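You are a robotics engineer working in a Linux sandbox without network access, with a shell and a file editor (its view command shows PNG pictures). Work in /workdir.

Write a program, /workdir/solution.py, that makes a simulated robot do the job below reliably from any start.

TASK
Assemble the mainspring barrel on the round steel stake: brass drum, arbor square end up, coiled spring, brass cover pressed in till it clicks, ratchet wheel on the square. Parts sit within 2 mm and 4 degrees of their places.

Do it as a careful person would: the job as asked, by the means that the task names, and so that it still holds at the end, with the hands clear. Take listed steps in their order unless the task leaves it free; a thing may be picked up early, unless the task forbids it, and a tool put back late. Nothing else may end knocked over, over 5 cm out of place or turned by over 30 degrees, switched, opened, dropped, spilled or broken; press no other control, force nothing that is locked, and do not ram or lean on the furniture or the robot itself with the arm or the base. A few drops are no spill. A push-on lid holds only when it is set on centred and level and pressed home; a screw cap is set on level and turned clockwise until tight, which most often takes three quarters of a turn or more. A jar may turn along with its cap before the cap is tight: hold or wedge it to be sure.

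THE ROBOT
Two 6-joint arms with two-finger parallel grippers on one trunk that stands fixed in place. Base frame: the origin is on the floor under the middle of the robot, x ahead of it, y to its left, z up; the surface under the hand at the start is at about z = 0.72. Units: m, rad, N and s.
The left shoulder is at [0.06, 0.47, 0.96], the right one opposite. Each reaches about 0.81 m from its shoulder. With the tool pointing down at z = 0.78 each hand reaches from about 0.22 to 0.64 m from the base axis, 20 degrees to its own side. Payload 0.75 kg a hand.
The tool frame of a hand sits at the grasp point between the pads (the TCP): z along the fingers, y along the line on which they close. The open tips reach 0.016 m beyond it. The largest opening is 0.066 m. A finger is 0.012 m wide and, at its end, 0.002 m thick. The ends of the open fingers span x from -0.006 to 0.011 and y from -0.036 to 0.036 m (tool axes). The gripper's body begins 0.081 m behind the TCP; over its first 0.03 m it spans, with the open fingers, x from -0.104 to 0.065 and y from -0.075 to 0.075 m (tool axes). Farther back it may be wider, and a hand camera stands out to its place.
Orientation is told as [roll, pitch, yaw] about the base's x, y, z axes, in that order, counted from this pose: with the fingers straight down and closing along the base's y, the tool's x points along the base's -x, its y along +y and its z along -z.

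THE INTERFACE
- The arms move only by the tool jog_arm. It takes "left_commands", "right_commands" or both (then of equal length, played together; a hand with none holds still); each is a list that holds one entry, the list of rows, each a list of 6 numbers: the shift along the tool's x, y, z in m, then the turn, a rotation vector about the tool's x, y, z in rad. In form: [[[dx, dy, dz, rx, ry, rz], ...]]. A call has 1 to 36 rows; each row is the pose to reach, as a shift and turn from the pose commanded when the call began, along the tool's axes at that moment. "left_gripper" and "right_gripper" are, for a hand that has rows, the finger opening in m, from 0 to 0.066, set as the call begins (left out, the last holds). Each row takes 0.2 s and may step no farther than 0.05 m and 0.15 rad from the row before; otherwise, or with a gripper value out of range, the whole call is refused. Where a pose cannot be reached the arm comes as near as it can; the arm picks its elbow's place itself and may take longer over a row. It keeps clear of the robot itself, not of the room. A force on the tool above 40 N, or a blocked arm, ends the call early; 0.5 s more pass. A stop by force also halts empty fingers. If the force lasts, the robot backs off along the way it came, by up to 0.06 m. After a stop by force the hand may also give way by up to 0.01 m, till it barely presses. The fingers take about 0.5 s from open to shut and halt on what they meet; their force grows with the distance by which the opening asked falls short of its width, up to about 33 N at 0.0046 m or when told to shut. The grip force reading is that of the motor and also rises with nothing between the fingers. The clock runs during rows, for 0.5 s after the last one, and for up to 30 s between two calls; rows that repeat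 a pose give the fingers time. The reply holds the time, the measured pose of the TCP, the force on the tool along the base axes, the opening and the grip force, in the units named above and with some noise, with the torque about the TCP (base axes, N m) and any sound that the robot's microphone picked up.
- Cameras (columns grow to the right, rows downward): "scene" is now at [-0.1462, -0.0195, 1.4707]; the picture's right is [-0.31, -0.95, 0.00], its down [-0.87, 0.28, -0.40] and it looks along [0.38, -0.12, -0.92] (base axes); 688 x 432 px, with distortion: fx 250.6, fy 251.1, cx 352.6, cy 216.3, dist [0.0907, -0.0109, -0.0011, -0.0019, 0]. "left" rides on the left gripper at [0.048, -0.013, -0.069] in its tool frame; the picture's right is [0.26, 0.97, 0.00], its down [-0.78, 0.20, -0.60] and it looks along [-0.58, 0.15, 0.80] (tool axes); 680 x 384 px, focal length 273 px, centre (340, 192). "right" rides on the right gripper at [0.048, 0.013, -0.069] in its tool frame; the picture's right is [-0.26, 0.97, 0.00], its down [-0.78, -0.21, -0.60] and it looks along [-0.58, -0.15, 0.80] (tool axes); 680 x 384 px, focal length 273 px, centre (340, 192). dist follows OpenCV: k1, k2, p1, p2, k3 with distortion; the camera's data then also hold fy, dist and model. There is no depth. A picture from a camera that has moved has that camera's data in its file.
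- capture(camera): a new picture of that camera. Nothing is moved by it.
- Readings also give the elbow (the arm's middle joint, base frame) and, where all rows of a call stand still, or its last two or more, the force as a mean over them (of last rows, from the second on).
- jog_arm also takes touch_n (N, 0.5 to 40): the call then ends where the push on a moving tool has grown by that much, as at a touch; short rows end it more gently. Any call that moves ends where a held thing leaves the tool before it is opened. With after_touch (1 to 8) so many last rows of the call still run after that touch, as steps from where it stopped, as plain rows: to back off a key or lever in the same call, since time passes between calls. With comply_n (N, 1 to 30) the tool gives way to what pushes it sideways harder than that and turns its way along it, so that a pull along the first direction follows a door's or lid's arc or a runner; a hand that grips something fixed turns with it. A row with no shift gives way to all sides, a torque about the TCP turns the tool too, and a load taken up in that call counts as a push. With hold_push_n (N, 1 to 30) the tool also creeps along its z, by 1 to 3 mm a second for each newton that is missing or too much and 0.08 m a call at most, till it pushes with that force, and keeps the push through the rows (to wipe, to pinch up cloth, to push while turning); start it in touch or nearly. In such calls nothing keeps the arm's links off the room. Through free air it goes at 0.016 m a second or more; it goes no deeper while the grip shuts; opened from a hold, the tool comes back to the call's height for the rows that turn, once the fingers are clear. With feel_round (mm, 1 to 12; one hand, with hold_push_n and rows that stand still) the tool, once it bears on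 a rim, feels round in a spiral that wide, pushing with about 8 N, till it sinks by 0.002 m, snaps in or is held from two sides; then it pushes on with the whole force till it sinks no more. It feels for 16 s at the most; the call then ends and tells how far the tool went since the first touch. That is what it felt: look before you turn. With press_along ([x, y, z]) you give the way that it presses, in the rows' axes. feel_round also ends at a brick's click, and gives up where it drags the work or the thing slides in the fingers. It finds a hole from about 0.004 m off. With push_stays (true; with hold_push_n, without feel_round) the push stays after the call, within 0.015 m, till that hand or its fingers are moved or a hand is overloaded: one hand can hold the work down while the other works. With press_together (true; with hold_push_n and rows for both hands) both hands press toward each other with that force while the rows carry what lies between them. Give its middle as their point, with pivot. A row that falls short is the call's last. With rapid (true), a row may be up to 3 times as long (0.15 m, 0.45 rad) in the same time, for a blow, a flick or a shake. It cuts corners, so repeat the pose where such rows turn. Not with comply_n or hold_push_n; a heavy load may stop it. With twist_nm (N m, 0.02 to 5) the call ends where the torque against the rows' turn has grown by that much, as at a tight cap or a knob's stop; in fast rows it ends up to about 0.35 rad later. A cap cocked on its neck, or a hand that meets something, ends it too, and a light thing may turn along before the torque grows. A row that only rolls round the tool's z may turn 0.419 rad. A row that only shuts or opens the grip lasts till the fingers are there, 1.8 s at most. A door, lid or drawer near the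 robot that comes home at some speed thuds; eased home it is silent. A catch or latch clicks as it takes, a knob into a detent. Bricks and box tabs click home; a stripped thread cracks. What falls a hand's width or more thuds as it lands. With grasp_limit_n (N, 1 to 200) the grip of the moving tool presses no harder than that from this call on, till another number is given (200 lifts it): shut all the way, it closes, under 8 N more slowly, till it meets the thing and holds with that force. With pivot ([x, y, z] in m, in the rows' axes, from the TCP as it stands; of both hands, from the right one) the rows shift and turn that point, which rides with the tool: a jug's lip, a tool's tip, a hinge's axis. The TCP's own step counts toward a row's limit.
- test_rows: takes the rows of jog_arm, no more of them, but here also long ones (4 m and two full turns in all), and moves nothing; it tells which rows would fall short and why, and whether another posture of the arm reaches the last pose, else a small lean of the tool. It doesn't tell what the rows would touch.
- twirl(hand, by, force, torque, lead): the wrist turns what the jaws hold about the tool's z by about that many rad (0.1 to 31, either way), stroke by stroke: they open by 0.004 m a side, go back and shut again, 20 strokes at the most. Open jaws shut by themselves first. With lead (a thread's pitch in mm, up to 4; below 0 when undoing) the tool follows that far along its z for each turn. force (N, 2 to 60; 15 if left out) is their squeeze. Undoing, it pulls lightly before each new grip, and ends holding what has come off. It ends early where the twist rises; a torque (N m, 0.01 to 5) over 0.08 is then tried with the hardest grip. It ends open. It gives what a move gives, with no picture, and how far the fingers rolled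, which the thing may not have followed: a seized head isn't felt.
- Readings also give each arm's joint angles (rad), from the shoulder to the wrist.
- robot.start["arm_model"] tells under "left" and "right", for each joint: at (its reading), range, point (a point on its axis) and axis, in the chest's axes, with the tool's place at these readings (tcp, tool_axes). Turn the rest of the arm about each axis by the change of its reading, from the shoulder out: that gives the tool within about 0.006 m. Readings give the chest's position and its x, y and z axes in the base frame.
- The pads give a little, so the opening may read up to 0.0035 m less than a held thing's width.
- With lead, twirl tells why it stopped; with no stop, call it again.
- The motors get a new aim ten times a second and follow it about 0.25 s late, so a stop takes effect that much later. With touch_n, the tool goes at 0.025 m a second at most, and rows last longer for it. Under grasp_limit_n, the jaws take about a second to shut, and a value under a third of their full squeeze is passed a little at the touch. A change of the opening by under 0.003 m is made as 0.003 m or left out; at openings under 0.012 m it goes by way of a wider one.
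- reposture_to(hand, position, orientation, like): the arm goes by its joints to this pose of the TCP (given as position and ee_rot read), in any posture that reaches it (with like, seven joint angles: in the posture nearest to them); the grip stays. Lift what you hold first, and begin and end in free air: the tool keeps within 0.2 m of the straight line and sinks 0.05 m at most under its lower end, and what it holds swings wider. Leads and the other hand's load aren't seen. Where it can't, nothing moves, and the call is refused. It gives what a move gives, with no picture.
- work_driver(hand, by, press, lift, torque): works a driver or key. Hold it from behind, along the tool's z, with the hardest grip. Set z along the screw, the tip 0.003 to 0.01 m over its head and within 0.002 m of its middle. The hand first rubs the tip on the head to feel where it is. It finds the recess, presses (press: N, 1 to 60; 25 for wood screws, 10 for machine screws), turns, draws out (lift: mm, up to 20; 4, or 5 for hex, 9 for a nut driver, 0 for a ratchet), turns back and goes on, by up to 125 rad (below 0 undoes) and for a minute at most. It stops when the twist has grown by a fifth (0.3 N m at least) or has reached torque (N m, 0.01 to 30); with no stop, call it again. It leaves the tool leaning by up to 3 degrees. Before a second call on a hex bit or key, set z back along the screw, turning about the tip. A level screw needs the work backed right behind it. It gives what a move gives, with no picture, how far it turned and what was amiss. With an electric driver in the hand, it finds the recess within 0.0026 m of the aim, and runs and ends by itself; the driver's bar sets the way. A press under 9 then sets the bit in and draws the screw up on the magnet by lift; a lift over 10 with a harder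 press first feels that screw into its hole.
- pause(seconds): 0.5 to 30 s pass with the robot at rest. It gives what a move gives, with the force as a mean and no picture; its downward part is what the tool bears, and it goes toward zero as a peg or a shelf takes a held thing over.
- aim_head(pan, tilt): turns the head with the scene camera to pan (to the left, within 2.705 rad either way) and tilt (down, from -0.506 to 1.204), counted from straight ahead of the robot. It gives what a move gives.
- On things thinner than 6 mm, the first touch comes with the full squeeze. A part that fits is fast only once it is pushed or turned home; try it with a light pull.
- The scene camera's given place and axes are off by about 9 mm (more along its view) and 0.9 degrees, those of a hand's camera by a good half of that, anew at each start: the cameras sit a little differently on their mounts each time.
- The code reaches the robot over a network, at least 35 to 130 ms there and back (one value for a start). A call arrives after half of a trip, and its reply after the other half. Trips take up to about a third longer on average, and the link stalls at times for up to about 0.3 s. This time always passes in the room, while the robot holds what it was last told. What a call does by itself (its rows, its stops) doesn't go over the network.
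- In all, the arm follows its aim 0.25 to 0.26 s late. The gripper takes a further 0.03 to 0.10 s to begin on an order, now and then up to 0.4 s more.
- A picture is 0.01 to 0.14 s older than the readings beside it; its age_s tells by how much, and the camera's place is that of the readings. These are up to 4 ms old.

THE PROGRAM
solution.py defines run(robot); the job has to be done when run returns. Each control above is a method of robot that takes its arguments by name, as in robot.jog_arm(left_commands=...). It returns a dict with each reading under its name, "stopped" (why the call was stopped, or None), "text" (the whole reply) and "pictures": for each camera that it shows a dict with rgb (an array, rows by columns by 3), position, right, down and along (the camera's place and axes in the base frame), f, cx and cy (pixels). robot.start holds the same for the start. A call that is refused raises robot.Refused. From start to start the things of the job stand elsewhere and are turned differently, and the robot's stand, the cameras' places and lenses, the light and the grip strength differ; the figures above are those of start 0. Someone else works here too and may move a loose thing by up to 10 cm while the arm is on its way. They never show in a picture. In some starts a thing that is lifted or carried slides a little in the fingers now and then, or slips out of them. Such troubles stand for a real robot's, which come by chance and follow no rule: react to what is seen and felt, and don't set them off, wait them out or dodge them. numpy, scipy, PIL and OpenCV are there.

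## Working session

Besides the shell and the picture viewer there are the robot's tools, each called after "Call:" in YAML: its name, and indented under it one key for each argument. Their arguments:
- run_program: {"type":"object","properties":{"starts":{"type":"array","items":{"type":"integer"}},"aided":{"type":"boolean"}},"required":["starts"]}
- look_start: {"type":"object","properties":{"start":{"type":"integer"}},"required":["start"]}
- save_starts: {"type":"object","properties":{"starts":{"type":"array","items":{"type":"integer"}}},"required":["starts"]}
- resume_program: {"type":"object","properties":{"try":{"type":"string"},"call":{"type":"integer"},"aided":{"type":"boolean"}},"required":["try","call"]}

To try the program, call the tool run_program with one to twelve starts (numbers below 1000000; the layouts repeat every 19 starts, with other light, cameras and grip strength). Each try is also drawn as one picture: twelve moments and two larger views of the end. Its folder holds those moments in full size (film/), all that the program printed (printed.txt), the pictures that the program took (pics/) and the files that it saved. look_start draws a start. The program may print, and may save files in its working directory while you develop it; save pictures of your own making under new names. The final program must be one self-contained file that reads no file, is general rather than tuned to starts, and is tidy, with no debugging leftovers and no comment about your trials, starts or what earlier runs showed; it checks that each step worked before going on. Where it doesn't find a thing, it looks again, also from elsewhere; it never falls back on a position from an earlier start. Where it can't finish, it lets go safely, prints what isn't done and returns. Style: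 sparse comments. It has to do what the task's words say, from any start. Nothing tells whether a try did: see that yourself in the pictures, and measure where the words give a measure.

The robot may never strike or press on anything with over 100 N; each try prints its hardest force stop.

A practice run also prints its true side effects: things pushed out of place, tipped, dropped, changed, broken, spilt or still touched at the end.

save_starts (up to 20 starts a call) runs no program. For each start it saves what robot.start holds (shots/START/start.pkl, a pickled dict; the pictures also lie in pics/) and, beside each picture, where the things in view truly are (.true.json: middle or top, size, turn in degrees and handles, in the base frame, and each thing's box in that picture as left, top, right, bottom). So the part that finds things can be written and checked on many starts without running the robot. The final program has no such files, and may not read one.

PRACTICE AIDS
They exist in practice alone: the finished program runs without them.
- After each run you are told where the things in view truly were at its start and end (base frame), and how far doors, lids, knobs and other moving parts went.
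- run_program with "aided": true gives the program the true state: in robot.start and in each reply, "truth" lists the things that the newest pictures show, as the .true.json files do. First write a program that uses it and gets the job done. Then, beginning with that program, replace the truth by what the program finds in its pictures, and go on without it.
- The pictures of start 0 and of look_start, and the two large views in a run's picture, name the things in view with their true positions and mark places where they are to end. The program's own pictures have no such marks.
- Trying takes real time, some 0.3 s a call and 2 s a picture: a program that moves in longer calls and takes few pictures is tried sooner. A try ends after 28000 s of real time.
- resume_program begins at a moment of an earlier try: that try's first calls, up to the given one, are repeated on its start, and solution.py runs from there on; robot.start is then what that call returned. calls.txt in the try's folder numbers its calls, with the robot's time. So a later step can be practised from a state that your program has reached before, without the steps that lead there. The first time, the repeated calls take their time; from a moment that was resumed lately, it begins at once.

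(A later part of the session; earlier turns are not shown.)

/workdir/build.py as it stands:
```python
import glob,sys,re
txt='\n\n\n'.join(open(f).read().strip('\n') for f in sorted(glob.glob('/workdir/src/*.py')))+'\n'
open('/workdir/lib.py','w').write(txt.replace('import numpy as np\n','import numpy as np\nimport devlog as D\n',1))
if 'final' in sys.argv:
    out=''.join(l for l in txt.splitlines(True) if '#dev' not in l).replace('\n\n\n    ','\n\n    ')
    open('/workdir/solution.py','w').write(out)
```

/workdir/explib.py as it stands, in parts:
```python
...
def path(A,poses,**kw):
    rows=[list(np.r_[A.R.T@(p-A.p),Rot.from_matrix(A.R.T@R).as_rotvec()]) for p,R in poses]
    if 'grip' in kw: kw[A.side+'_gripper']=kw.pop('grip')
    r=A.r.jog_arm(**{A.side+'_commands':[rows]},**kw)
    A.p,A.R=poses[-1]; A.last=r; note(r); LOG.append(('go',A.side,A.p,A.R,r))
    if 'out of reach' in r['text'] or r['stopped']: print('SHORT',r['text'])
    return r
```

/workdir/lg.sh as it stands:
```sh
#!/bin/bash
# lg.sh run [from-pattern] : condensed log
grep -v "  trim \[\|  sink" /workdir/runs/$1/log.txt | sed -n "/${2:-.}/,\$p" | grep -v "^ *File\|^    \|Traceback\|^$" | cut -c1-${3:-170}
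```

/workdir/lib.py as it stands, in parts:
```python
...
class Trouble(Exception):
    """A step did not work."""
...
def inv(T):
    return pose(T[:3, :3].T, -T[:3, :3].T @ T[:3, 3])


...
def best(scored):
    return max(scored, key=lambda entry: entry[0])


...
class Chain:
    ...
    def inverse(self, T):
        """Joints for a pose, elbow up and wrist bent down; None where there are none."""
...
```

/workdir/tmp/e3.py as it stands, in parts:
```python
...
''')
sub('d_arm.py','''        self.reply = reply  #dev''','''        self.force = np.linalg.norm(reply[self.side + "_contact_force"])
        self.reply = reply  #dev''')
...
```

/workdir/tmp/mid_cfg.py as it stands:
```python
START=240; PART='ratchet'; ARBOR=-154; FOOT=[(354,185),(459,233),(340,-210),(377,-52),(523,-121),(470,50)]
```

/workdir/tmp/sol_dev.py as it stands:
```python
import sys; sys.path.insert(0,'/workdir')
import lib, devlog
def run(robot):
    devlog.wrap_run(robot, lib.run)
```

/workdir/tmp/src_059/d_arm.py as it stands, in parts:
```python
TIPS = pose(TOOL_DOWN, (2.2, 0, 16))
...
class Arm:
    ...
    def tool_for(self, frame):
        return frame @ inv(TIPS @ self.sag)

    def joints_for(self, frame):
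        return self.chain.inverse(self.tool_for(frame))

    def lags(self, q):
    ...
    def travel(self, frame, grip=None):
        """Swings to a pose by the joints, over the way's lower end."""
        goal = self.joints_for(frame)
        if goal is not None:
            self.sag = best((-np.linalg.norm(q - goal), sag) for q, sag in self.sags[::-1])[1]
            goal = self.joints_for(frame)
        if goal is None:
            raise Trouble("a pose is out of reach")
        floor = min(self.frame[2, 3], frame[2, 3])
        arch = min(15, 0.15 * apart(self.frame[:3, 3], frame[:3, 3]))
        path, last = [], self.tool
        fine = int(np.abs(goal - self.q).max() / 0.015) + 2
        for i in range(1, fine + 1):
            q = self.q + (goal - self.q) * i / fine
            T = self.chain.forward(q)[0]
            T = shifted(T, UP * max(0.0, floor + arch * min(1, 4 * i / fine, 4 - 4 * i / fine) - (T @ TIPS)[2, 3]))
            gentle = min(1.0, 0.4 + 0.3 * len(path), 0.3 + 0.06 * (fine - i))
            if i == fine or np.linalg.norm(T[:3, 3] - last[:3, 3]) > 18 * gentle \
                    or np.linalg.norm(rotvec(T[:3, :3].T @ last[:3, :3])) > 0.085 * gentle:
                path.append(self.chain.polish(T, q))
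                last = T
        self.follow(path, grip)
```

```bash
cd /workdir; cp -r src tmp/src_064; cp tmp/sol_dev.py solution.py; python3 -c "import solution" && echo ok
```

```text
ok
```

Call:
run_program:
  starts: [244,245,246,247,248,249,250,251,252,253,254,255]
  aided: true

```text
start 244: the program ran to its end; ended at 337 s after 253 calls; force stops 0; side effects: none; picture: runs/065_start244/film.png
truly, at the start (base frame, m): toothed barrel drum middle [0.447, 0.207, 0.731], turned -78.0 degrees; barrel arbor middle [0.345, 0.265, 0.758], turned -108.0 degrees; coiled mainspring middle [0.283, 0.043, 0.727], turned 12.0 degrees; ratchet wheel middle [0.384, -0.061, 0.726], turned -52.0 degrees; barrel cover middle [0.329, 0.142, 0.725], turned 80.0 degrees; steel parts tray middle [0.56, 0.325, 0.729], turned 92.0 degrees; arbor block middle [0.345, 0.265, 0.731], turned -108.0 degrees; solder reel middle [0.545, 0.205, 0.732], turned 90.0 degrees; round steel stake middle [0.42, 0.1, 0.735], turned -90.0 degrees; soldering iron rest middle [0.67, 0.23, 0.736], turned 90.0 degrees; socket switch middle [0.578, 0.084, 0.751], turned to -12.0 degrees (shut -12.0, open 12.0)
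truly, at the end (base frame, m): toothed barrel drum middle [0.42, 0.099, 0.757], turned -113.0 degrees; barrel arbor middle [0.42, 0.1, 0.766], turned -128.0 degrees; ratchet wheel middle [0.42, 0.1, 0.783], turned -38.0 degrees; barrel cover middle [0.42, 0.099, 0.772], turned 71.0 degrees; tub lid middle [0.538, -0.625, 0.756], turned 90.0 degrees; black screw tub middle [0.538, -0.625, 0.739], turned 90.0 degrees; steel parts tray middle [0.56, 0.325, 0.729], turned 92.0 degrees; arbor block middle [0.346, 0.264, 0.731], turned -108.0 degrees; solder reel middle [0.545, 0.205, 0.732], turned 90.0 degrees
truly, parts that move: socket switch turns from -12 (shut) to 12 (open) degrees: -12 at the start, -12 to -12 on the way, -12 at the end; lighter button slides from 0 (shut) to 4 (open) mm: -0 at the start, -0 to -0 on the way, -0 at the end
Trying again, because the left arm stopped short: stopped in row 6 (left hand): the held thing left the tool; the commanded pose is now the measured one.
The barrel is assembled.

start 245: the program ran to its end; ended at 408 s after 263 calls; force stops 0; side effects: none; picture: runs/065_start245/film.png
truly, at the start (base frame, m): toothed barrel drum middle [0.423, 0.205, 0.731], turned 18.0 degrees; barrel arbor middle [0.408, 0.296, 0.758], turned -89.0 degrees; coiled mainspring middle [0.412, -0.024, 0.727], turned 17.0 degrees; ratchet wheel middle [0.543, -0.096, 0.726], turned 55.0 degrees; barrel cover middle [0.303, 0.15, 0.725], turned 29.0 degrees; arbor block middle [0.408, 0.296, 0.731], turned -89.0 degrees; round steel stake middle [0.47, 0.1, 0.735], turned -90.0 degrees; steel parts tray middle [0.61, 0.325, 0.729], turned 92.0 degrees; solder reel middle [0.595, 0.205, 0.732], turned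 90.0 degrees; socket switch middle [0.628, 0.085, 0.751], turned to -12.0 degrees (shut -12.0, open 12.0); soldering iron rest middle [0.72, 0.23, 0.736], turned 90.0 degrees
truly, at the end (base frame, m): toothed barrel drum middle [0.47, 0.101, 0.757], turned -17.0 degrees; barrel arbor middle [0.47, 0.1, 0.766], turned -115.0 degrees; ratchet wheel middle [0.47, 0.1, 0.783], turned -115.0 degrees; barrel cover middle [0.47, 0.101, 0.772], turned 11.0 degrees; tub lid middle [0.588, -0.625, 0.756], turned 90.0 degrees; black screw tub middle [0.588, -0.625, 0.739], turned 90.0 degrees; arbor block middle [0.408, 0.296, 0.731], turned -89.0 degrees; steel parts tray middle [0.61, 0.325, 0.729], turned 92.0 degrees
truly, parts that move: socket switch turns from -12 (shut) to 12 (open) degrees: -12 at the start, -12 to -12 on the way, -12 at the end; meter dial turns from 0 (shut) to -100 (open) degrees: -0 at the start, -0 to -0 on the way, -0 at the end
The barrel is assembled.

start 246: the program ran to its end; ended at 516 s after 329 calls; force stops 0; side effects: none; picture: runs/065_start246/film.png
truly, at the start (base frame, m): toothed barrel drum middle [0.407, 0.121, 0.731], turned 157.0 degrees; barrel arbor middle [0.401, 0.258, 0.758], turned -110.0 degrees; coiled mainspring middle [0.531, -0.096, 0.727], turned 10.0 degrees; ratchet wheel middle [0.536, 0.194, 0.726], turned 108.0 degrees; barrel cover middle [0.428, -0.092, 0.725], turned -124.0 degrees; round steel stake middle [0.52, 0.1, 0.735], turned -90.0 degrees; arbor block middle [0.401, 0.258, 0.731], turned -110.0 degrees; socket switch middle [0.678, 0.084, 0.751], turned to -12.0 degrees (shut -12.0, open 12.0)
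truly, at the end (base frame, m): toothed barrel drum middle [0.52, 0.101, 0.757], turned 136.0 degrees; barrel arbor middle [0.52, 0.101, 0.766], turned -151.0 degrees; ratchet wheel middle [0.519, 0.101, 0.783], turned 119.0 degrees; barrel cover middle [0.52, 0.101, 0.772], turned -54.0 degrees; tub lid middle [0.638, -0.625, 0.756], turned 90.0 degrees; black screw tub middle [0.638, -0.625, 0.739], turned 90.0 degrees; arbor block middle [0.401, 0.257, 0.731], turned -110.0 degrees; steel parts tray middle [0.66, 0.325, 0.729], turned 92.0 degrees
truly, parts that move: socket switch turns from -12 (shut) to 12 (open) degrees: -12 at the start, -12 to -12 on the way, -12 at the end
Trying again, because the cover was not found within reach.
The barrel is assembled.

start 247: the program ran to its end; ended at 406 s after 274 calls; force stops 0; side effects: none; picture: runs/065_start247/film.png
truly, at the start (base frame, m): toothed barrel drum middle [0.315, 0.176, 0.731], turned 76.0 degrees; barrel arbor middle [0.405, 0.2, 0.758], turned -85.0 degrees; coiled mainspring middle [0.44, 0.11, 0.727], turned 66.0 degrees; ratchet wheel middle [0.32, -0.096, 0.726], turned 10.0 degrees; barrel cover middle [0.33, -0.326, 0.725], turned 128.0 degrees; arbor block middle [0.405, 0.2, 0.731], turned -85.0 degrees; round steel stake middle [0.42, 0.0, 0.735], turned -90.0 degrees; solder reel middle [0.545, 0.105, 0.732], turned 90.0 degrees; steel parts tray middle [0.56, 0.225, 0.729], turned 92.0 degrees; socket switch middle [0.578, -0.016, 0.751], turned to -12.0 degrees (shut -12.0, open 12.0); soldering iron rest middle [0.67, 0.13, 0.736], turned 90.0 degrees
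truly, at the end (base frame, m): toothed barrel drum middle [0.42, -0.001, 0.757], turned 24.0 degrees; barrel arbor middle [0.42, -0.001, 0.766], turned -119.0 degrees; ratchet wheel middle [0.421, -0.001, 0.783], turned 61.0 degrees; barrel cover middle [0.42, -0.001, 0.772], turned 177.0 degrees; tub lid middle [0.538, -0.725, 0.756], turned 90.0 degrees; black screw tub middle [0.538, -0.725, 0.739], turned 90.0 degrees; arbor block middle [0.406, 0.199, 0.731], turned -85.0 degrees; steel parts tray middle [0.56, 0.225, 0.729], turned 92.0 degrees
truly, parts that move: socket switch turns from -12 (shut) to 12 (open) degrees: -12 at the start, -12 to -12 on the way, -12 at the end
The barrel is assembled.

start 248: the program ran to its end; ended at 557 s after 336 calls; force stops 0; side effects: none; picture: runs/065_start248/film.png
truly, at the start (base frame, m): toothed barrel drum middle [0.397, 0.131, 0.731], turned 168.0 degrees; barrel arbor middle [0.456, 0.241, 0.758], turned -87.0 degrees; coiled mainspring middle [0.334, -0.146, 0.727], turned -38.0 degrees; ratchet wheel middle [0.33, -0.043, 0.726], turned -90.0 degrees; barrel cover middle [0.494, -0.094, 0.725], turned 62.0 degrees; arbor block middle [0.456, 0.241, 0.731], turned -87.0 degrees; steel parts tray middle [0.56, 0.225, 0.729], turned 92.0 degrees; round steel stake middle [0.42, 0.0, 0.735], turned -90.0 degrees; solder reel middle [0.545, 0.105, 0.732], turned 90.0 degrees; socket switch middle [0.578, -0.016, 0.751], turned to -12.0 degrees (shut -12.0, open 12.0); soldering iron rest middle [0.67, 0.13, 0.736], turned 90.0 degrees; lighter button middle [0.687, -0.162, 0.725], slid to -0.0 (shut 0.0, open 0.004)
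truly, at the end (base frame, m): toothed barrel drum middle [0.421, -0.001, 0.757], turned 138.0 degrees; barrel arbor middle [0.42, -0.001, 0.766], turned -132.0 degrees; ratchet wheel middle [0.421, -0.001, 0.783], turned -42.0 degrees; barrel cover middle [0.421, -0.001, 0.772], turned 69.0 degrees; tub lid middle [0.538, -0.725, 0.756], turned 90.0 degrees; black screw tub middle [0.538, -0.725, 0.739], turned 90.0 degrees; arbor block middle [0.457, 0.241, 0.731], turned -87.0 degrees; steel parts tray middle [0.56, 0.225, 0.729], turned 92.0 degrees
truly, parts that move: socket switch turns from -12 (shut) to 12 (open) degrees: -12 at the start, -12 to -12 on the way, -12 at the end; lighter button slides from 0 (shut) to 4 (open) mm: -0 at the start, -0 to -0 on the way, -0 at the end; meter dial turns from 0 (shut) to -100 (open) degrees: -0 at the start, -0 to -0 on the way, -0 at the end
Trying again, because the cover was not found within reach.
The barrel is assembled.

start 249: the program ran to its end; ended at 527 s after 339 calls; force stops 0; side effects: none; picture: runs/065_start249/film.png
truly, at the start (base frame, m): toothed barrel drum middle [0.417, 0.325, 0.731], turned 115.0 degrees; barrel arbor middle [0.598, 0.337, 0.758], turned -66.0 degrees; coiled mainspring middle [0.432, -0.082, 0.727], turned 81.0 degrees; ratchet wheel middle [0.451, 0.052, 0.726], turned 59.0 degrees; barrel cover middle [0.526, -0.146, 0.725], turned 64.0 degrees; arbor block middle [0.598, 0.337, 0.731], turned -66.0 degrees; round steel stake middle [0.57, 0.1, 0.735], turned -90.0 degrees; steel parts tray middle [0.71, 0.325, 0.729], turned 92.0 degrees; solder reel middle [0.695, 0.205, 0.732], turned 90.0 degrees
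truly, at the end (base frame, m): toothed barrel drum middle [0.569, 0.1, 0.757], turned 43.0 degrees; barrel arbor middle [0.569, 0.101, 0.766], turned -105.0 degrees; ratchet wheel middle [0.568, 0.101, 0.783], turned 75.0 degrees; barrel cover middle [0.569, 0.1, 0.772], turned 84.0 degrees; arbor block middle [0.598, 0.337, 0.731], turned -66.0 degrees; tub lid middle [0.688, -0.625, 0.756], turned 90.0 degrees; black screw tub middle [0.688, -0.625, 0.739], turned 90.0 degrees
truly, parts that move: socket switch turns from -12 (shut) to 12 (open) degrees: -12 at the start, -12 to -12 on the way, -12 at the end
Trying again, because the arbor does not sit well in the fingers.
The barrel is assembled.

start 250: the program ran to its end; ended at 551 s after 378 calls; force stops 0; side effects: none; picture: runs/065_start250/film.png
truly, at the start (base frame, m): toothed barrel drum middle [0.292, 0.165, 0.731], turned 74.0 degrees; barrel arbor middle [0.341, 0.284, 0.758], turned -65.0 degrees; coiled mainspring middle [0.337, -0.02, 0.727], turned 67.0 degrees; ratchet wheel middle [0.455, -0.07, 0.726], turned 89.0 degrees; barrel cover middle [0.461, -0.194, 0.725], turned 161.0 degrees; arbor block middle [0.341, 0.284, 0.731], turned -65.0 degrees; round steel stake middle [0.42, 0.1, 0.735], turned -90.0 degrees; solder reel middle [0.545, 0.205, 0.732], turned 90.0 degrees; socket switch middle [0.578, 0.084, 0.751], turned to -12.0 degrees (shut -12.0, open 12.0); steel parts tray middle [0.56, 0.325, 0.729], turned 92.0 degrees
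truly, at the end (base frame, m): toothed barrel drum middle [0.42, 0.099, 0.757], turned 27.0 degrees; barrel arbor middle [0.42, 0.099, 0.766], turned -68.0 degrees; ratchet wheel middle [0.42, 0.099, 0.783], turned -68.0 degrees; barrel cover middle [0.42, 0.099, 0.772], turned -99.0 degrees; tub lid middle [0.538, -0.625, 0.756], turned 90.0 degrees; black screw tub middle [0.538, -0.625, 0.739], turned 90.0 degrees; arbor block middle [0.341, 0.284, 0.731], turned -65.0 degrees; steel parts tray middle [0.56, 0.325, 0.729], turned 92.0 degrees; solder reel middle [0.545, 0.205, 0.732], turned 90.0 degrees
truly, parts that move: socket switch turns from -12 (shut) to 12 (open) degrees: -12 at the start, -12 to -12 on the way, -12 at the end; lighter button slides from 0 (shut) to 4 (open) mm: -0 at the start, -0 to -0 on the way, -0 at the end; red power button slides from 0 (shut) to 3 (open) mm: -0 at the start, -0 to -0 on the way, -0 at the end
Trying again, because the left arm stopped short: stopped in row 9 (left hand): the held thing left the tool; the commanded pose is now the measured one.
Trying again, because the ratchet has slid to the very tips of the fingers.
The barrel is assembled.

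start 251: the program ran to its end; ended at 479 s after 315 calls; force stops 0; side effects: none; picture: runs/065_start251/film.png
truly, at the start (base frame, m): toothed barrel drum middle [0.484, 0.101, 0.731], turned -149.0 degrees; barrel arbor middle [0.389, 0.21, 0.758], turned -125.0 degrees; coiled mainspring middle [0.522, -0.296, 0.727], turned 107.0 degrees; ratchet wheel middle [0.435, -0.112, 0.726], turned -153.0 degrees; barrel cover middle [0.375, 0.092, 0.725], turned 21.0 degrees; arbor block middle [0.389, 0.21, 0.731], turned -125.0 degrees; round steel stake middle [0.47, 0.0, 0.735], turned -90.0 degrees; solder reel middle [0.595, 0.105, 0.732], turned 90.0 degrees; steel parts tray middle [0.61, 0.225, 0.729], turned 92.0 degrees; socket switch middle [0.628, -0.016, 0.751], turned to -12.0 degrees (shut -12.0, open 12.0); soldering iron rest middle [0.72, 0.13, 0.736], turned 90.0 degrees; lighter button middle [0.737, -0.162, 0.725], slid to -0.0 (shut 0.0, open 0.004)
truly, at the end (base frame, m): toothed barrel drum middle [0.469, 0.0, 0.757], turned -6.0 degrees; barrel arbor middle [0.469, 0.0, 0.766], turned -169.0 degrees; ratchet wheel middle [0.469, 0.0, 0.783], turned 11.0 degrees; barrel cover middle [0.469, 0.0, 0.772], turned -5.0 degrees; tub lid middle [0.588, -0.725, 0.756], turned 90.0 degrees; black screw tub middle [0.588, -0.725, 0.739], turned 90.0 degrees; arbor block middle [0.389, 0.209, 0.731], turned -125.0 degrees
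truly, parts that move: socket switch turns from -12 (shut) to 12 (open) degrees: -12 at the start, -12 to -12 on the way, -12 at the end; lighter button slides from 0 (shut) to 4 (open) mm: -0 at the start, -0 to -0 on the way, -0 at the end
The barrel is assembled.

start 252: the program ran to its end; ended at 348 s after 261 calls; force stops 0; side effects: none; picture: runs/065_start252/film.png
truly, at the start (base frame, m): toothed barrel drum middle [0.572, 0.211, 0.731], turned -91.0 degrees; barrel arbor middle [0.474, 0.266, 0.758], turned -71.0 degrees; coiled mainspring middle [0.371, 0.166, 0.727], turned 38.0 degrees; ratchet wheel middle [0.505, -0.018, 0.726], turned -178.0 degrees; barrel cover middle [0.412, -0.05, 0.725], turned -31.0 degrees; arbor block middle [0.474, 0.266, 0.731], turned -71.0 degrees; round steel stake middle [0.52, 0.1, 0.735], turned -90.0 degrees; solder reel middle [0.645, 0.205, 0.732], turned 90.0 degrees; steel parts tray middle [0.66, 0.325, 0.729], turned 92.0 degrees; socket switch middle [0.678, 0.084, 0.751], turned to -12.0 degrees (shut -12.0, open 12.0)
truly, at the end (base frame, m): toothed barrel drum middle [0.52, 0.101, 0.757], turned -103.0 degrees; barrel arbor middle [0.52, 0.101, 0.766], turned -98.0 degrees; ratchet wheel middle [0.52, 0.101, 0.783], turned 172.0 degrees; barrel cover middle [0.52, 0.101, 0.772], turned -5.0 degrees; tub lid middle [0.638, -0.625, 0.756], turned 90.0 degrees; arbor block middle [0.473, 0.266, 0.731], turned -71.0 degrees; black screw tub middle [0.638, -0.625, 0.739], turned 90.0 degrees; steel parts tray middle [0.66, 0.325, 0.729], turned 92.0 degrees
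truly, parts that move: socket switch turns from -12 (shut) to 12 (open) degrees: -12 at the start, -12 to -12 on the way, -12 at the end; lighter button slides from 0 (shut) to 4 (open) mm: -0 at the start, -0 to -0 on the way, -0 at the end
Trying again, because the drum was not found within reach.
Trying again, because a pose is out of reach.
Trying again, because a pose is out of reach.
Trying again, because a pose is out of reach.
The barrel is assembled.

start 253: the program ran to its end; ended at 596 s after 360 calls; force stops 0; side effects: none; picture: runs/065_start253/film.png
truly, at the start (base frame, m): toothed barrel drum middle [0.532, -0.175, 0.731], turned -22.0 degrees; barrel arbor middle [0.52, 0.19, 0.758], turned -85.0 degrees; coiled mainspring middle [0.438, 0.216, 0.727], turned -9.0 degrees; ratchet wheel middle [0.413, -0.259, 0.726], turned -69.0 degrees; barrel cover middle [0.428, -0.117, 0.725], turned -88.0 degrees; arbor block middle [0.52, 0.19, 0.731], turned -85.0 degrees; round steel stake middle [0.52, 0.0, 0.735], turned -90.0 degrees; solder reel middle [0.645, 0.105, 0.732], turned 90.0 degrees
truly, at the end (base frame, m): toothed barrel drum middle [0.518, 0.003, 0.757], turned 170.0 degrees; barrel arbor middle [0.518, 0.003, 0.766], turned -129.0 degrees; ratchet wheel middle [0.518, 0.003, 0.783], turned -38.0 degrees; barrel cover middle [0.518, 0.003, 0.772], turned 142.0 degrees; tub lid middle [0.638, -0.725, 0.756], turned 90.0 degrees; black screw tub middle [0.638, -0.725, 0.739], turned 90.0 degrees
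truly, parts that move: socket switch turns from -12 (shut) to 12 (open) degrees: -12 at the start, -12 to -12 on the way, -12 at the end; lighter button slides from 0 (shut) to 4 (open) mm: -0 at the start, -0 to -0 on the way, -0 at the end; red power button slides from 0 (shut) to 3 (open) mm: -0 at the start, -0 to -0 on the way, -0 at the end
The barrel is assembled.

start 254: the program ran to its end; ended at 356 s after 251 calls; force stops 0; side effects: none; picture: runs/065_start254/film.png
truly, at the start (base frame, m): toothed barrel drum middle [0.319, 0.261, 0.731], turned -142.0 degrees; barrel arbor middle [0.256, 0.385, 0.758], turned -90.0 degrees; coiled mainspring middle [0.29, -0.115, 0.727], turned -94.0 degrees; ratchet wheel middle [0.265, -0.03, 0.726], turned -122.0 degrees; barrel cover middle [0.279, 0.064, 0.725], turned 12.0 degrees; round steel stake middle [0.37, 0.15, 0.735], turned -90.0 degrees; arbor block middle [0.256, 0.385, 0.731], turned -90.0 degrees; solder reel middle [0.495, 0.255, 0.732], turned 90.0 degrees; socket switch middle [0.528, 0.134, 0.751], turned to -12.0 degrees (shut -12.0, open 12.0); steel parts tray middle [0.51, 0.375, 0.729], turned 92.0 degrees; soldering iron rest middle [0.62, 0.28, 0.736], turned 90.0 degrees; lighter button middle [0.637, -0.012, 0.725], slid to -0.0 (shut 0.0, open 0.004); orange lighter middle [0.673, -0.014, 0.725], turned -174.0 degrees
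truly, at the end (base frame, m): 
truly, parts that move: socket switch turns from -12 (shut) to 12 (open) degrees: -12 at the start, -12 to -12 on the way, -12 at the end; lighter button slides from 0 (shut) to 4 (open) mm: -0 at the start, -0 to -0 on the way, -0 at the end; clock recess bush turns from -3 (shut) to 3 (open) degrees: -0 at the start, -0 to -0 on the way, -0 at the end; red power button slides from 0 (shut) to 3 (open) mm: -0 at the start, -0 to -0 on the way, -0 at the end
Trying again, because the spring was not found within reach.
The barrel is assembled.

start 255: the program ran to its end; ended at 508 s after 332 calls; force stops 0; side effects: none; picture: runs/065_start255/film.png
truly, at the start (base frame, m): toothed barrel drum middle [0.405, -0.102, 0.731], turned -18.0 degrees; barrel arbor middle [0.332, 0.2, 0.758], turned -58.0 degrees; coiled mainspring middle [0.426, 0.142, 0.727], turned 158.0 degrees; ratchet wheel middle [0.403, -0.264, 0.726], turned -107.0 degrees; barrel cover middle [0.301, 0.016, 0.725], turned 7.0 degrees; arbor block middle [0.332, 0.2, 0.731], turned -58.0 degrees; round steel stake middle [0.42, 0.0, 0.735], turned -90.0 degrees; socket switch middle [0.578, -0.016, 0.751], turned to -12.0 degrees (shut -12.0, open 12.0); solder reel middle [0.545, 0.105, 0.732], turned 90.0 degrees; lighter button middle [0.687, -0.162, 0.725], slid to -0.0 (shut 0.0, open 0.004); steel parts tray middle [0.56, 0.225, 0.729], turned 92.0 degrees; orange lighter middle [0.723, -0.164, 0.725], turned -174.0 degrees; movement cover middle [0.706, -0.357, 0.722], turned 19.0 degrees; large plain gear middle [0.739, -0.302, 0.721], turned 90.0 degrees; time setting knob middle [0.785, -0.21, 0.725], turned 59.0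 degrees; soldering iron rest middle [0.67, 0.13, 0.736], turned 90.0 degrees
truly, at the end (base frame, m): toothed barrel drum middle [0.42, 0.001, 0.757], turned 60.0 degrees; barrel arbor middle [0.42, 0.001, 0.766], turned -94.0 degrees; ratchet wheel middle [0.42, 0.001, 0.783], turned -4.0 degrees; barrel cover middle [0.42, 0.001, 0.772], turned -31.0 degrees; tub lid middle [0.538, -0.725, 0.756], turned 90.0 degrees; black screw tub middle [0.538, -0.725, 0.739], turned 90.0 degrees; arbor block middle [0.332, 0.2, 0.731], turned -58.0 degrees; steel parts tray middle [0.56, 0.225, 0.729], turned 92.0 degrees
truly, parts that move: socket switch turns from -12 (shut) to 12 (open) degrees: -12 at the start, -12 to -12 on the way, -12 at the end; lighter button slides from 0 (shut) to 4 (open) mm: -0 at the start, -0 to -0 on the way, -0 at the end; red power button slides from 0 (shut) to 3 (open) mm: -0 at the start, -0 to -0 on the way, -0 at the end
Trying again, because the left arm stopped short: stopped in row 5 (left hand): the held thing left the tool; the commanded pose is now the measured one.
The barrel is assembled.
```

```bash
cd /workdir; for r in 252 249 246 248 254; do echo "## $r"; ./lg.sh 065_start$r "" 165 | grep -B4 -A2 TROUBLE | grep -v "toppled\|opened" | head -24; done; ./lg.sh 065_start254 "" 165 | tail -7
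```

```text
## 252
 25 yaw left 3.67 cost 0.24 [0.7 1.0 1.1 -0.6 1.0 -1.7]
 27 refind drum 1.81 False d [4.2 2.6 5.2] sag [3.4 -3.7 6.7] at [578.3 210.0 725.2]
 28 yaw left 3.67 cost -1.00 [0.6 1.0 1.1 -0.6 1.0 -1.7]
 30 refind drum 0.18 False d [-7.2 -11.8 8.0] sag [3.4 -3.7 6.7] at [571.1 198.2 733.3]
 30 TROUBLE Lost('the drum was not found within reach')
 35 survey drum [587.8 150.5 720.0] 0.16 (array([587., 151., 731.]), 0, -91.0)
 36 yaw left 1.44 cost 2.34 [0.4 1.1 0.9 0.6 1.0 1.4]
--
 41 refind drum 1.91 False d [3.9 1.3 1.5] sag [-1.9 5.4 4.3] at [586.1 150.6 711.4]
 42 yaw left 3.67 cost 12.53 [0.7 1.1 0.8 -0.4 1.1 -1.9]
 45 refind drum 1.86 False d [8.4 -0.2 14.9] sag [3.6 -3.7 6.8] at [594.5 150.4 726.2]
 46 yaw left 1.44 cost 1.90 [0.4 1.1 0.8 0.6 1.1 1.5]
 46 TROUBLE Trouble('a pose is out of reach')
 47 yaw left 3.67 cost 2.83 [0.7 1.1 0.8 -0.4 1.1 -1.9]
 49 refind drum 1.87 False d [0.2 -0.2 -0.0] sag [3.3 -3.6 6.7] at [594.7 150.2 726.2]
 50 yaw left 1.44 cost 3.44 [0.4 1.1 0.8 0.6 1.1 1.4]
 50 TROUBLE Trouble('a pose is out of reach')
 51 yaw left 3.67 cost 1.20 [0.7 1.1 0.8 -0.4 1.1 -1.9]
 53 refind drum 1.77 False d [-0.3 -0.1 -0.3] sag [3.6 -3.6 6.8] at [594.4 150.1 725.9]
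 54 yaw left 1.44 cost 1.86 [0.4 1.1 0.8 0.6 1.1 1.4]
 54 TROUBLE Trouble('a pose is out of reach')
 55 yaw left 3.53 cost 3.28 [0.6 1.1 0.9 -0.4 1.0 -2.0]
 57 refind drum 1.81 False d [-0.4 0.8 -1.2] sag [3.6 -3.0 6.9] at [594.0 150.9 724.7]
## 249
 89 refind stake 1.48 False d [0.0 1.0 -1.5] sag [1.4 0.2 1.1] at [570.8 100.7 719.0]
 95   trim end [0.0 -0.4 1.9]
102 down [2.6 0.2 25.1] lag [-2.8 0.8 12.3 -10.9 7.0 4.4] [-0.4, 0.9, 6.5]
103 held arbor 0.76 [0.2 1.7 23.3] tilt [-29.4 -4.5] spin 145.34 w 12.50
103 TROUBLE Trouble('the arbor does not sit well in the fingers')
106 yaw left 3.40 cost -0.39 [0.8 1.1 0.8 -0.5 1.0 -1.9]
108 held arbor 1.33 [2.3 1.3 24.4] tilt [-35.8 0.5] spin 141.90 w 12.50
## 246
216 yaw left 3.27 cost 0.26 [1.1 1.1 1.0 -0.5 1.0 -1.6]
218 refind cover 1.82 False d [-5.5 1.4 3.0] sag [-1.7 -2.3 -2.0] at [394.9 -19.2 720.6]
219 yaw left 3.27 cost -1.00 [1.1 1.0 1.1 -0.6 0.9 -1.5]
221 refind cover 0.07 False d [-10.4 -2.0 -8.4] sag [-1.7 -2.3 -2.0] at [384.5 -21.2 712.1]
221 TROUBLE Lost('the cover was not found within reach')
227 survey cover [415.9 -71.3 720.0] 0.38 (array([433., -63., 725.]), 0, -91.0)
228 yaw left 2.88 cost 0.33 [1.1 1.1 0.9 -0.5 0.8 -2.0]
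## 248
223 yaw left 0.39 cost 0.18 [0.7 1.0 1.2 0.4 1.2 1.0]
225 refind cover 2.01 False d [-0.9 17.3 1.8] sag [0.9 -1.2 -2.3] at [360.6 99.3 718.9]
226 yaw left 0.39 cost -0.99 [0.7 0.9 1.3 0.5 1.2 0.9]
228 refind cover 0.10 False d [10.6 -1.8 -11.9] sag [0.9 -1.2 -2.3] at [371.2 97.5 707.0]
228 TROUBLE Lost('the cover was not found within reach')
233 survey cover [405.7 158.7 720.0] 0.44 (array([415., 156., 725.]), 0, -44.0)
234 yaw left 0.92 cost 0.18 [0.5 0.8 1.6 0.6 0.9 1.1]
## 254
104 yaw left 1.05 cost 0.21 [1.1 1.1 1.0 0.4 0.9 2.0]
106 refind spring 1.83 False d [1.9 -7.1 9.3] sag [4.5 3.9 -1.7] at [278.4 -123.7 729.3]
107 yaw left 1.05 cost -0.98 [1.1 1.1 0.9 0.4 0.9 2.0]
109 refind spring 0.08 False d [13.2 12.3 9.1] sag [4.5 3.9 -1.7] at [291.6 -111.4 738.4]
109 TROUBLE Lost('the spring was not found within reach')
115 survey spring [328.0 -90.7 720.0] 0.41 (array([ 290., -115.,  727.]), 0, -94.0)
116 yaw left 1.05 cost 0.33 [1.0 1.1 0.9 0.4 0.9 1.9]
250 refind stake 1.42 False d [0.3 2.1 0.3] sag [4.7 -3.6 -1.7] at [374.0 146.1 727.0]
250   seat drum 2.46 [-0.1 -0.4 27.3] tilt [0.0 -0.0] spin 0.32 (array([370., 150., 757.]), 0, -141.0)
250   seat arbor 1.46 [0.4 0.0 17.6] tilt [-0.7 0.3] spin -26.32 (array([370., 150., 766.]), 0, -113.0)
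250   seat cover 2.91 [-0.5 -0.3 46.2] tilt [0.0 -0.0] spin 21.99 (array([370., 150., 772.]), 0, 32.0)
250   seat ratchet 1.32 [0.1 -0.1 58.6] tilt [0.0 -0.0] spin 66.83 (array([370., 150., 783.]), 0, -113.0)
250   seat spring 1.22 [0.0 0.0 46.2] tilt [0.0 0.0] spin -0.02 (array([370., 150., 757.]), 0, 123.0)
251 real 434.79
```

```bash
cd /workdir; grep -n "joints_for" src/*.py; python3 - <<'EOF'
import sys; sys.path.insert(0,'tmp'); from ed import sub
sub('d_arm.py','''    def joints_for(self, frame):
        return self.chain.inverse(self.tool_for(frame))
''','''    def sag_at(self, joints):
        return best((-np.linalg.norm(q - joints), sag) for q, sag in self.sags[::-1])[1]

    def joints_for(self, frame):
        """The joints for a pose, with the sag that was seen in the most similar posture."""
        q = self.chain.inverse(self.tool_for(frame))
        if q is None or self.sag_at(q) is self.sag:
            return q
        return self.chain.inverse(frame @ inv(TIPS @ self.sag_at(q)))
''')
sub('d_arm.py','''        if goal is not None:
            self.sag = best((-np.linalg.norm(q - goal), sag) for q, sag in self.sags[::-1])[1]
            goal = self.joints_for(frame)
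        if goal is None:
            raise Trouble("a pose is out of reach")
''','''        if goal is None:
            raise Trouble("a pose is out of reach")
        self.sag = self.sag_at(self.chain.inverse(self.tool_for(frame)))
''')
EOF
python3 build.py; grep -n "def travel" -A12 src/d_arm.py
```

```text
src/d_arm.py:33:    def joints_for(self, frame):
src/d_arm.py:180:        aims = [self.joints_for(frame) for frame in frames]
src/d_arm.py:188:        goal = self.joints_for(frame)
src/d_arm.py:191:            goal = self.joints_for(frame)
src/f_plan.py:40:    joints = [hand.joints_for(frame) for frame in frames]
src/h_job.py:135:            planned = self.stake_yaw is not None and hand.joints_for(self.beside_stake(self.stake_yaw)) is not None
src/h_job.py:207:                D.log("yaw", hand.side, yaw, "cost", cost, hand.joints_for(low))  #dev
src/h_job.py:283:            way = np.abs(hand.joints_for(over(high, yaw)) - hand.q).max()
193:    def travel(self, frame, grip=None):
194-        """Swings to a pose by the joints, over the way's lower end."""
195-        goal = self.joints_for(frame)
196-        if goal is None:
197-            raise Trouble("a pose is out of reach")
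198-        self.sag = self.sag_at(self.chain.inverse(self.tool_for(frame)))
199-        floor = min(self.frame[2, 3], frame[2, 3])
200-        arch = min(15, 0.15 * apart(self.frame[:3, 3], frame[:3, 3]))
201-        path, last = [], self.tool
202-        fine = int(np.abs(goal - self.q).max() / 0.015) + 2
203-        for i in range(1, fine + 1):
204-            q = self.q + (goal - self.q) * i / fine
205-            T = self.chain.forward(q)[0]
```

```bash
cd /workdir; python3 build.py final; python3 -c "import solution" && echo ok; python3 tmp/unused.py; grep -nE "\bD\.|#dev|truth|open\(|pickle" solution.py; awk 'length>120{print FILENAME": "FNR}' solution.py; wc -l solution.py; cp solution.py tmp/final_c.py; cp -r src tmp/src_066
```

```text
ok
triple blank []
1666 solution.py
```

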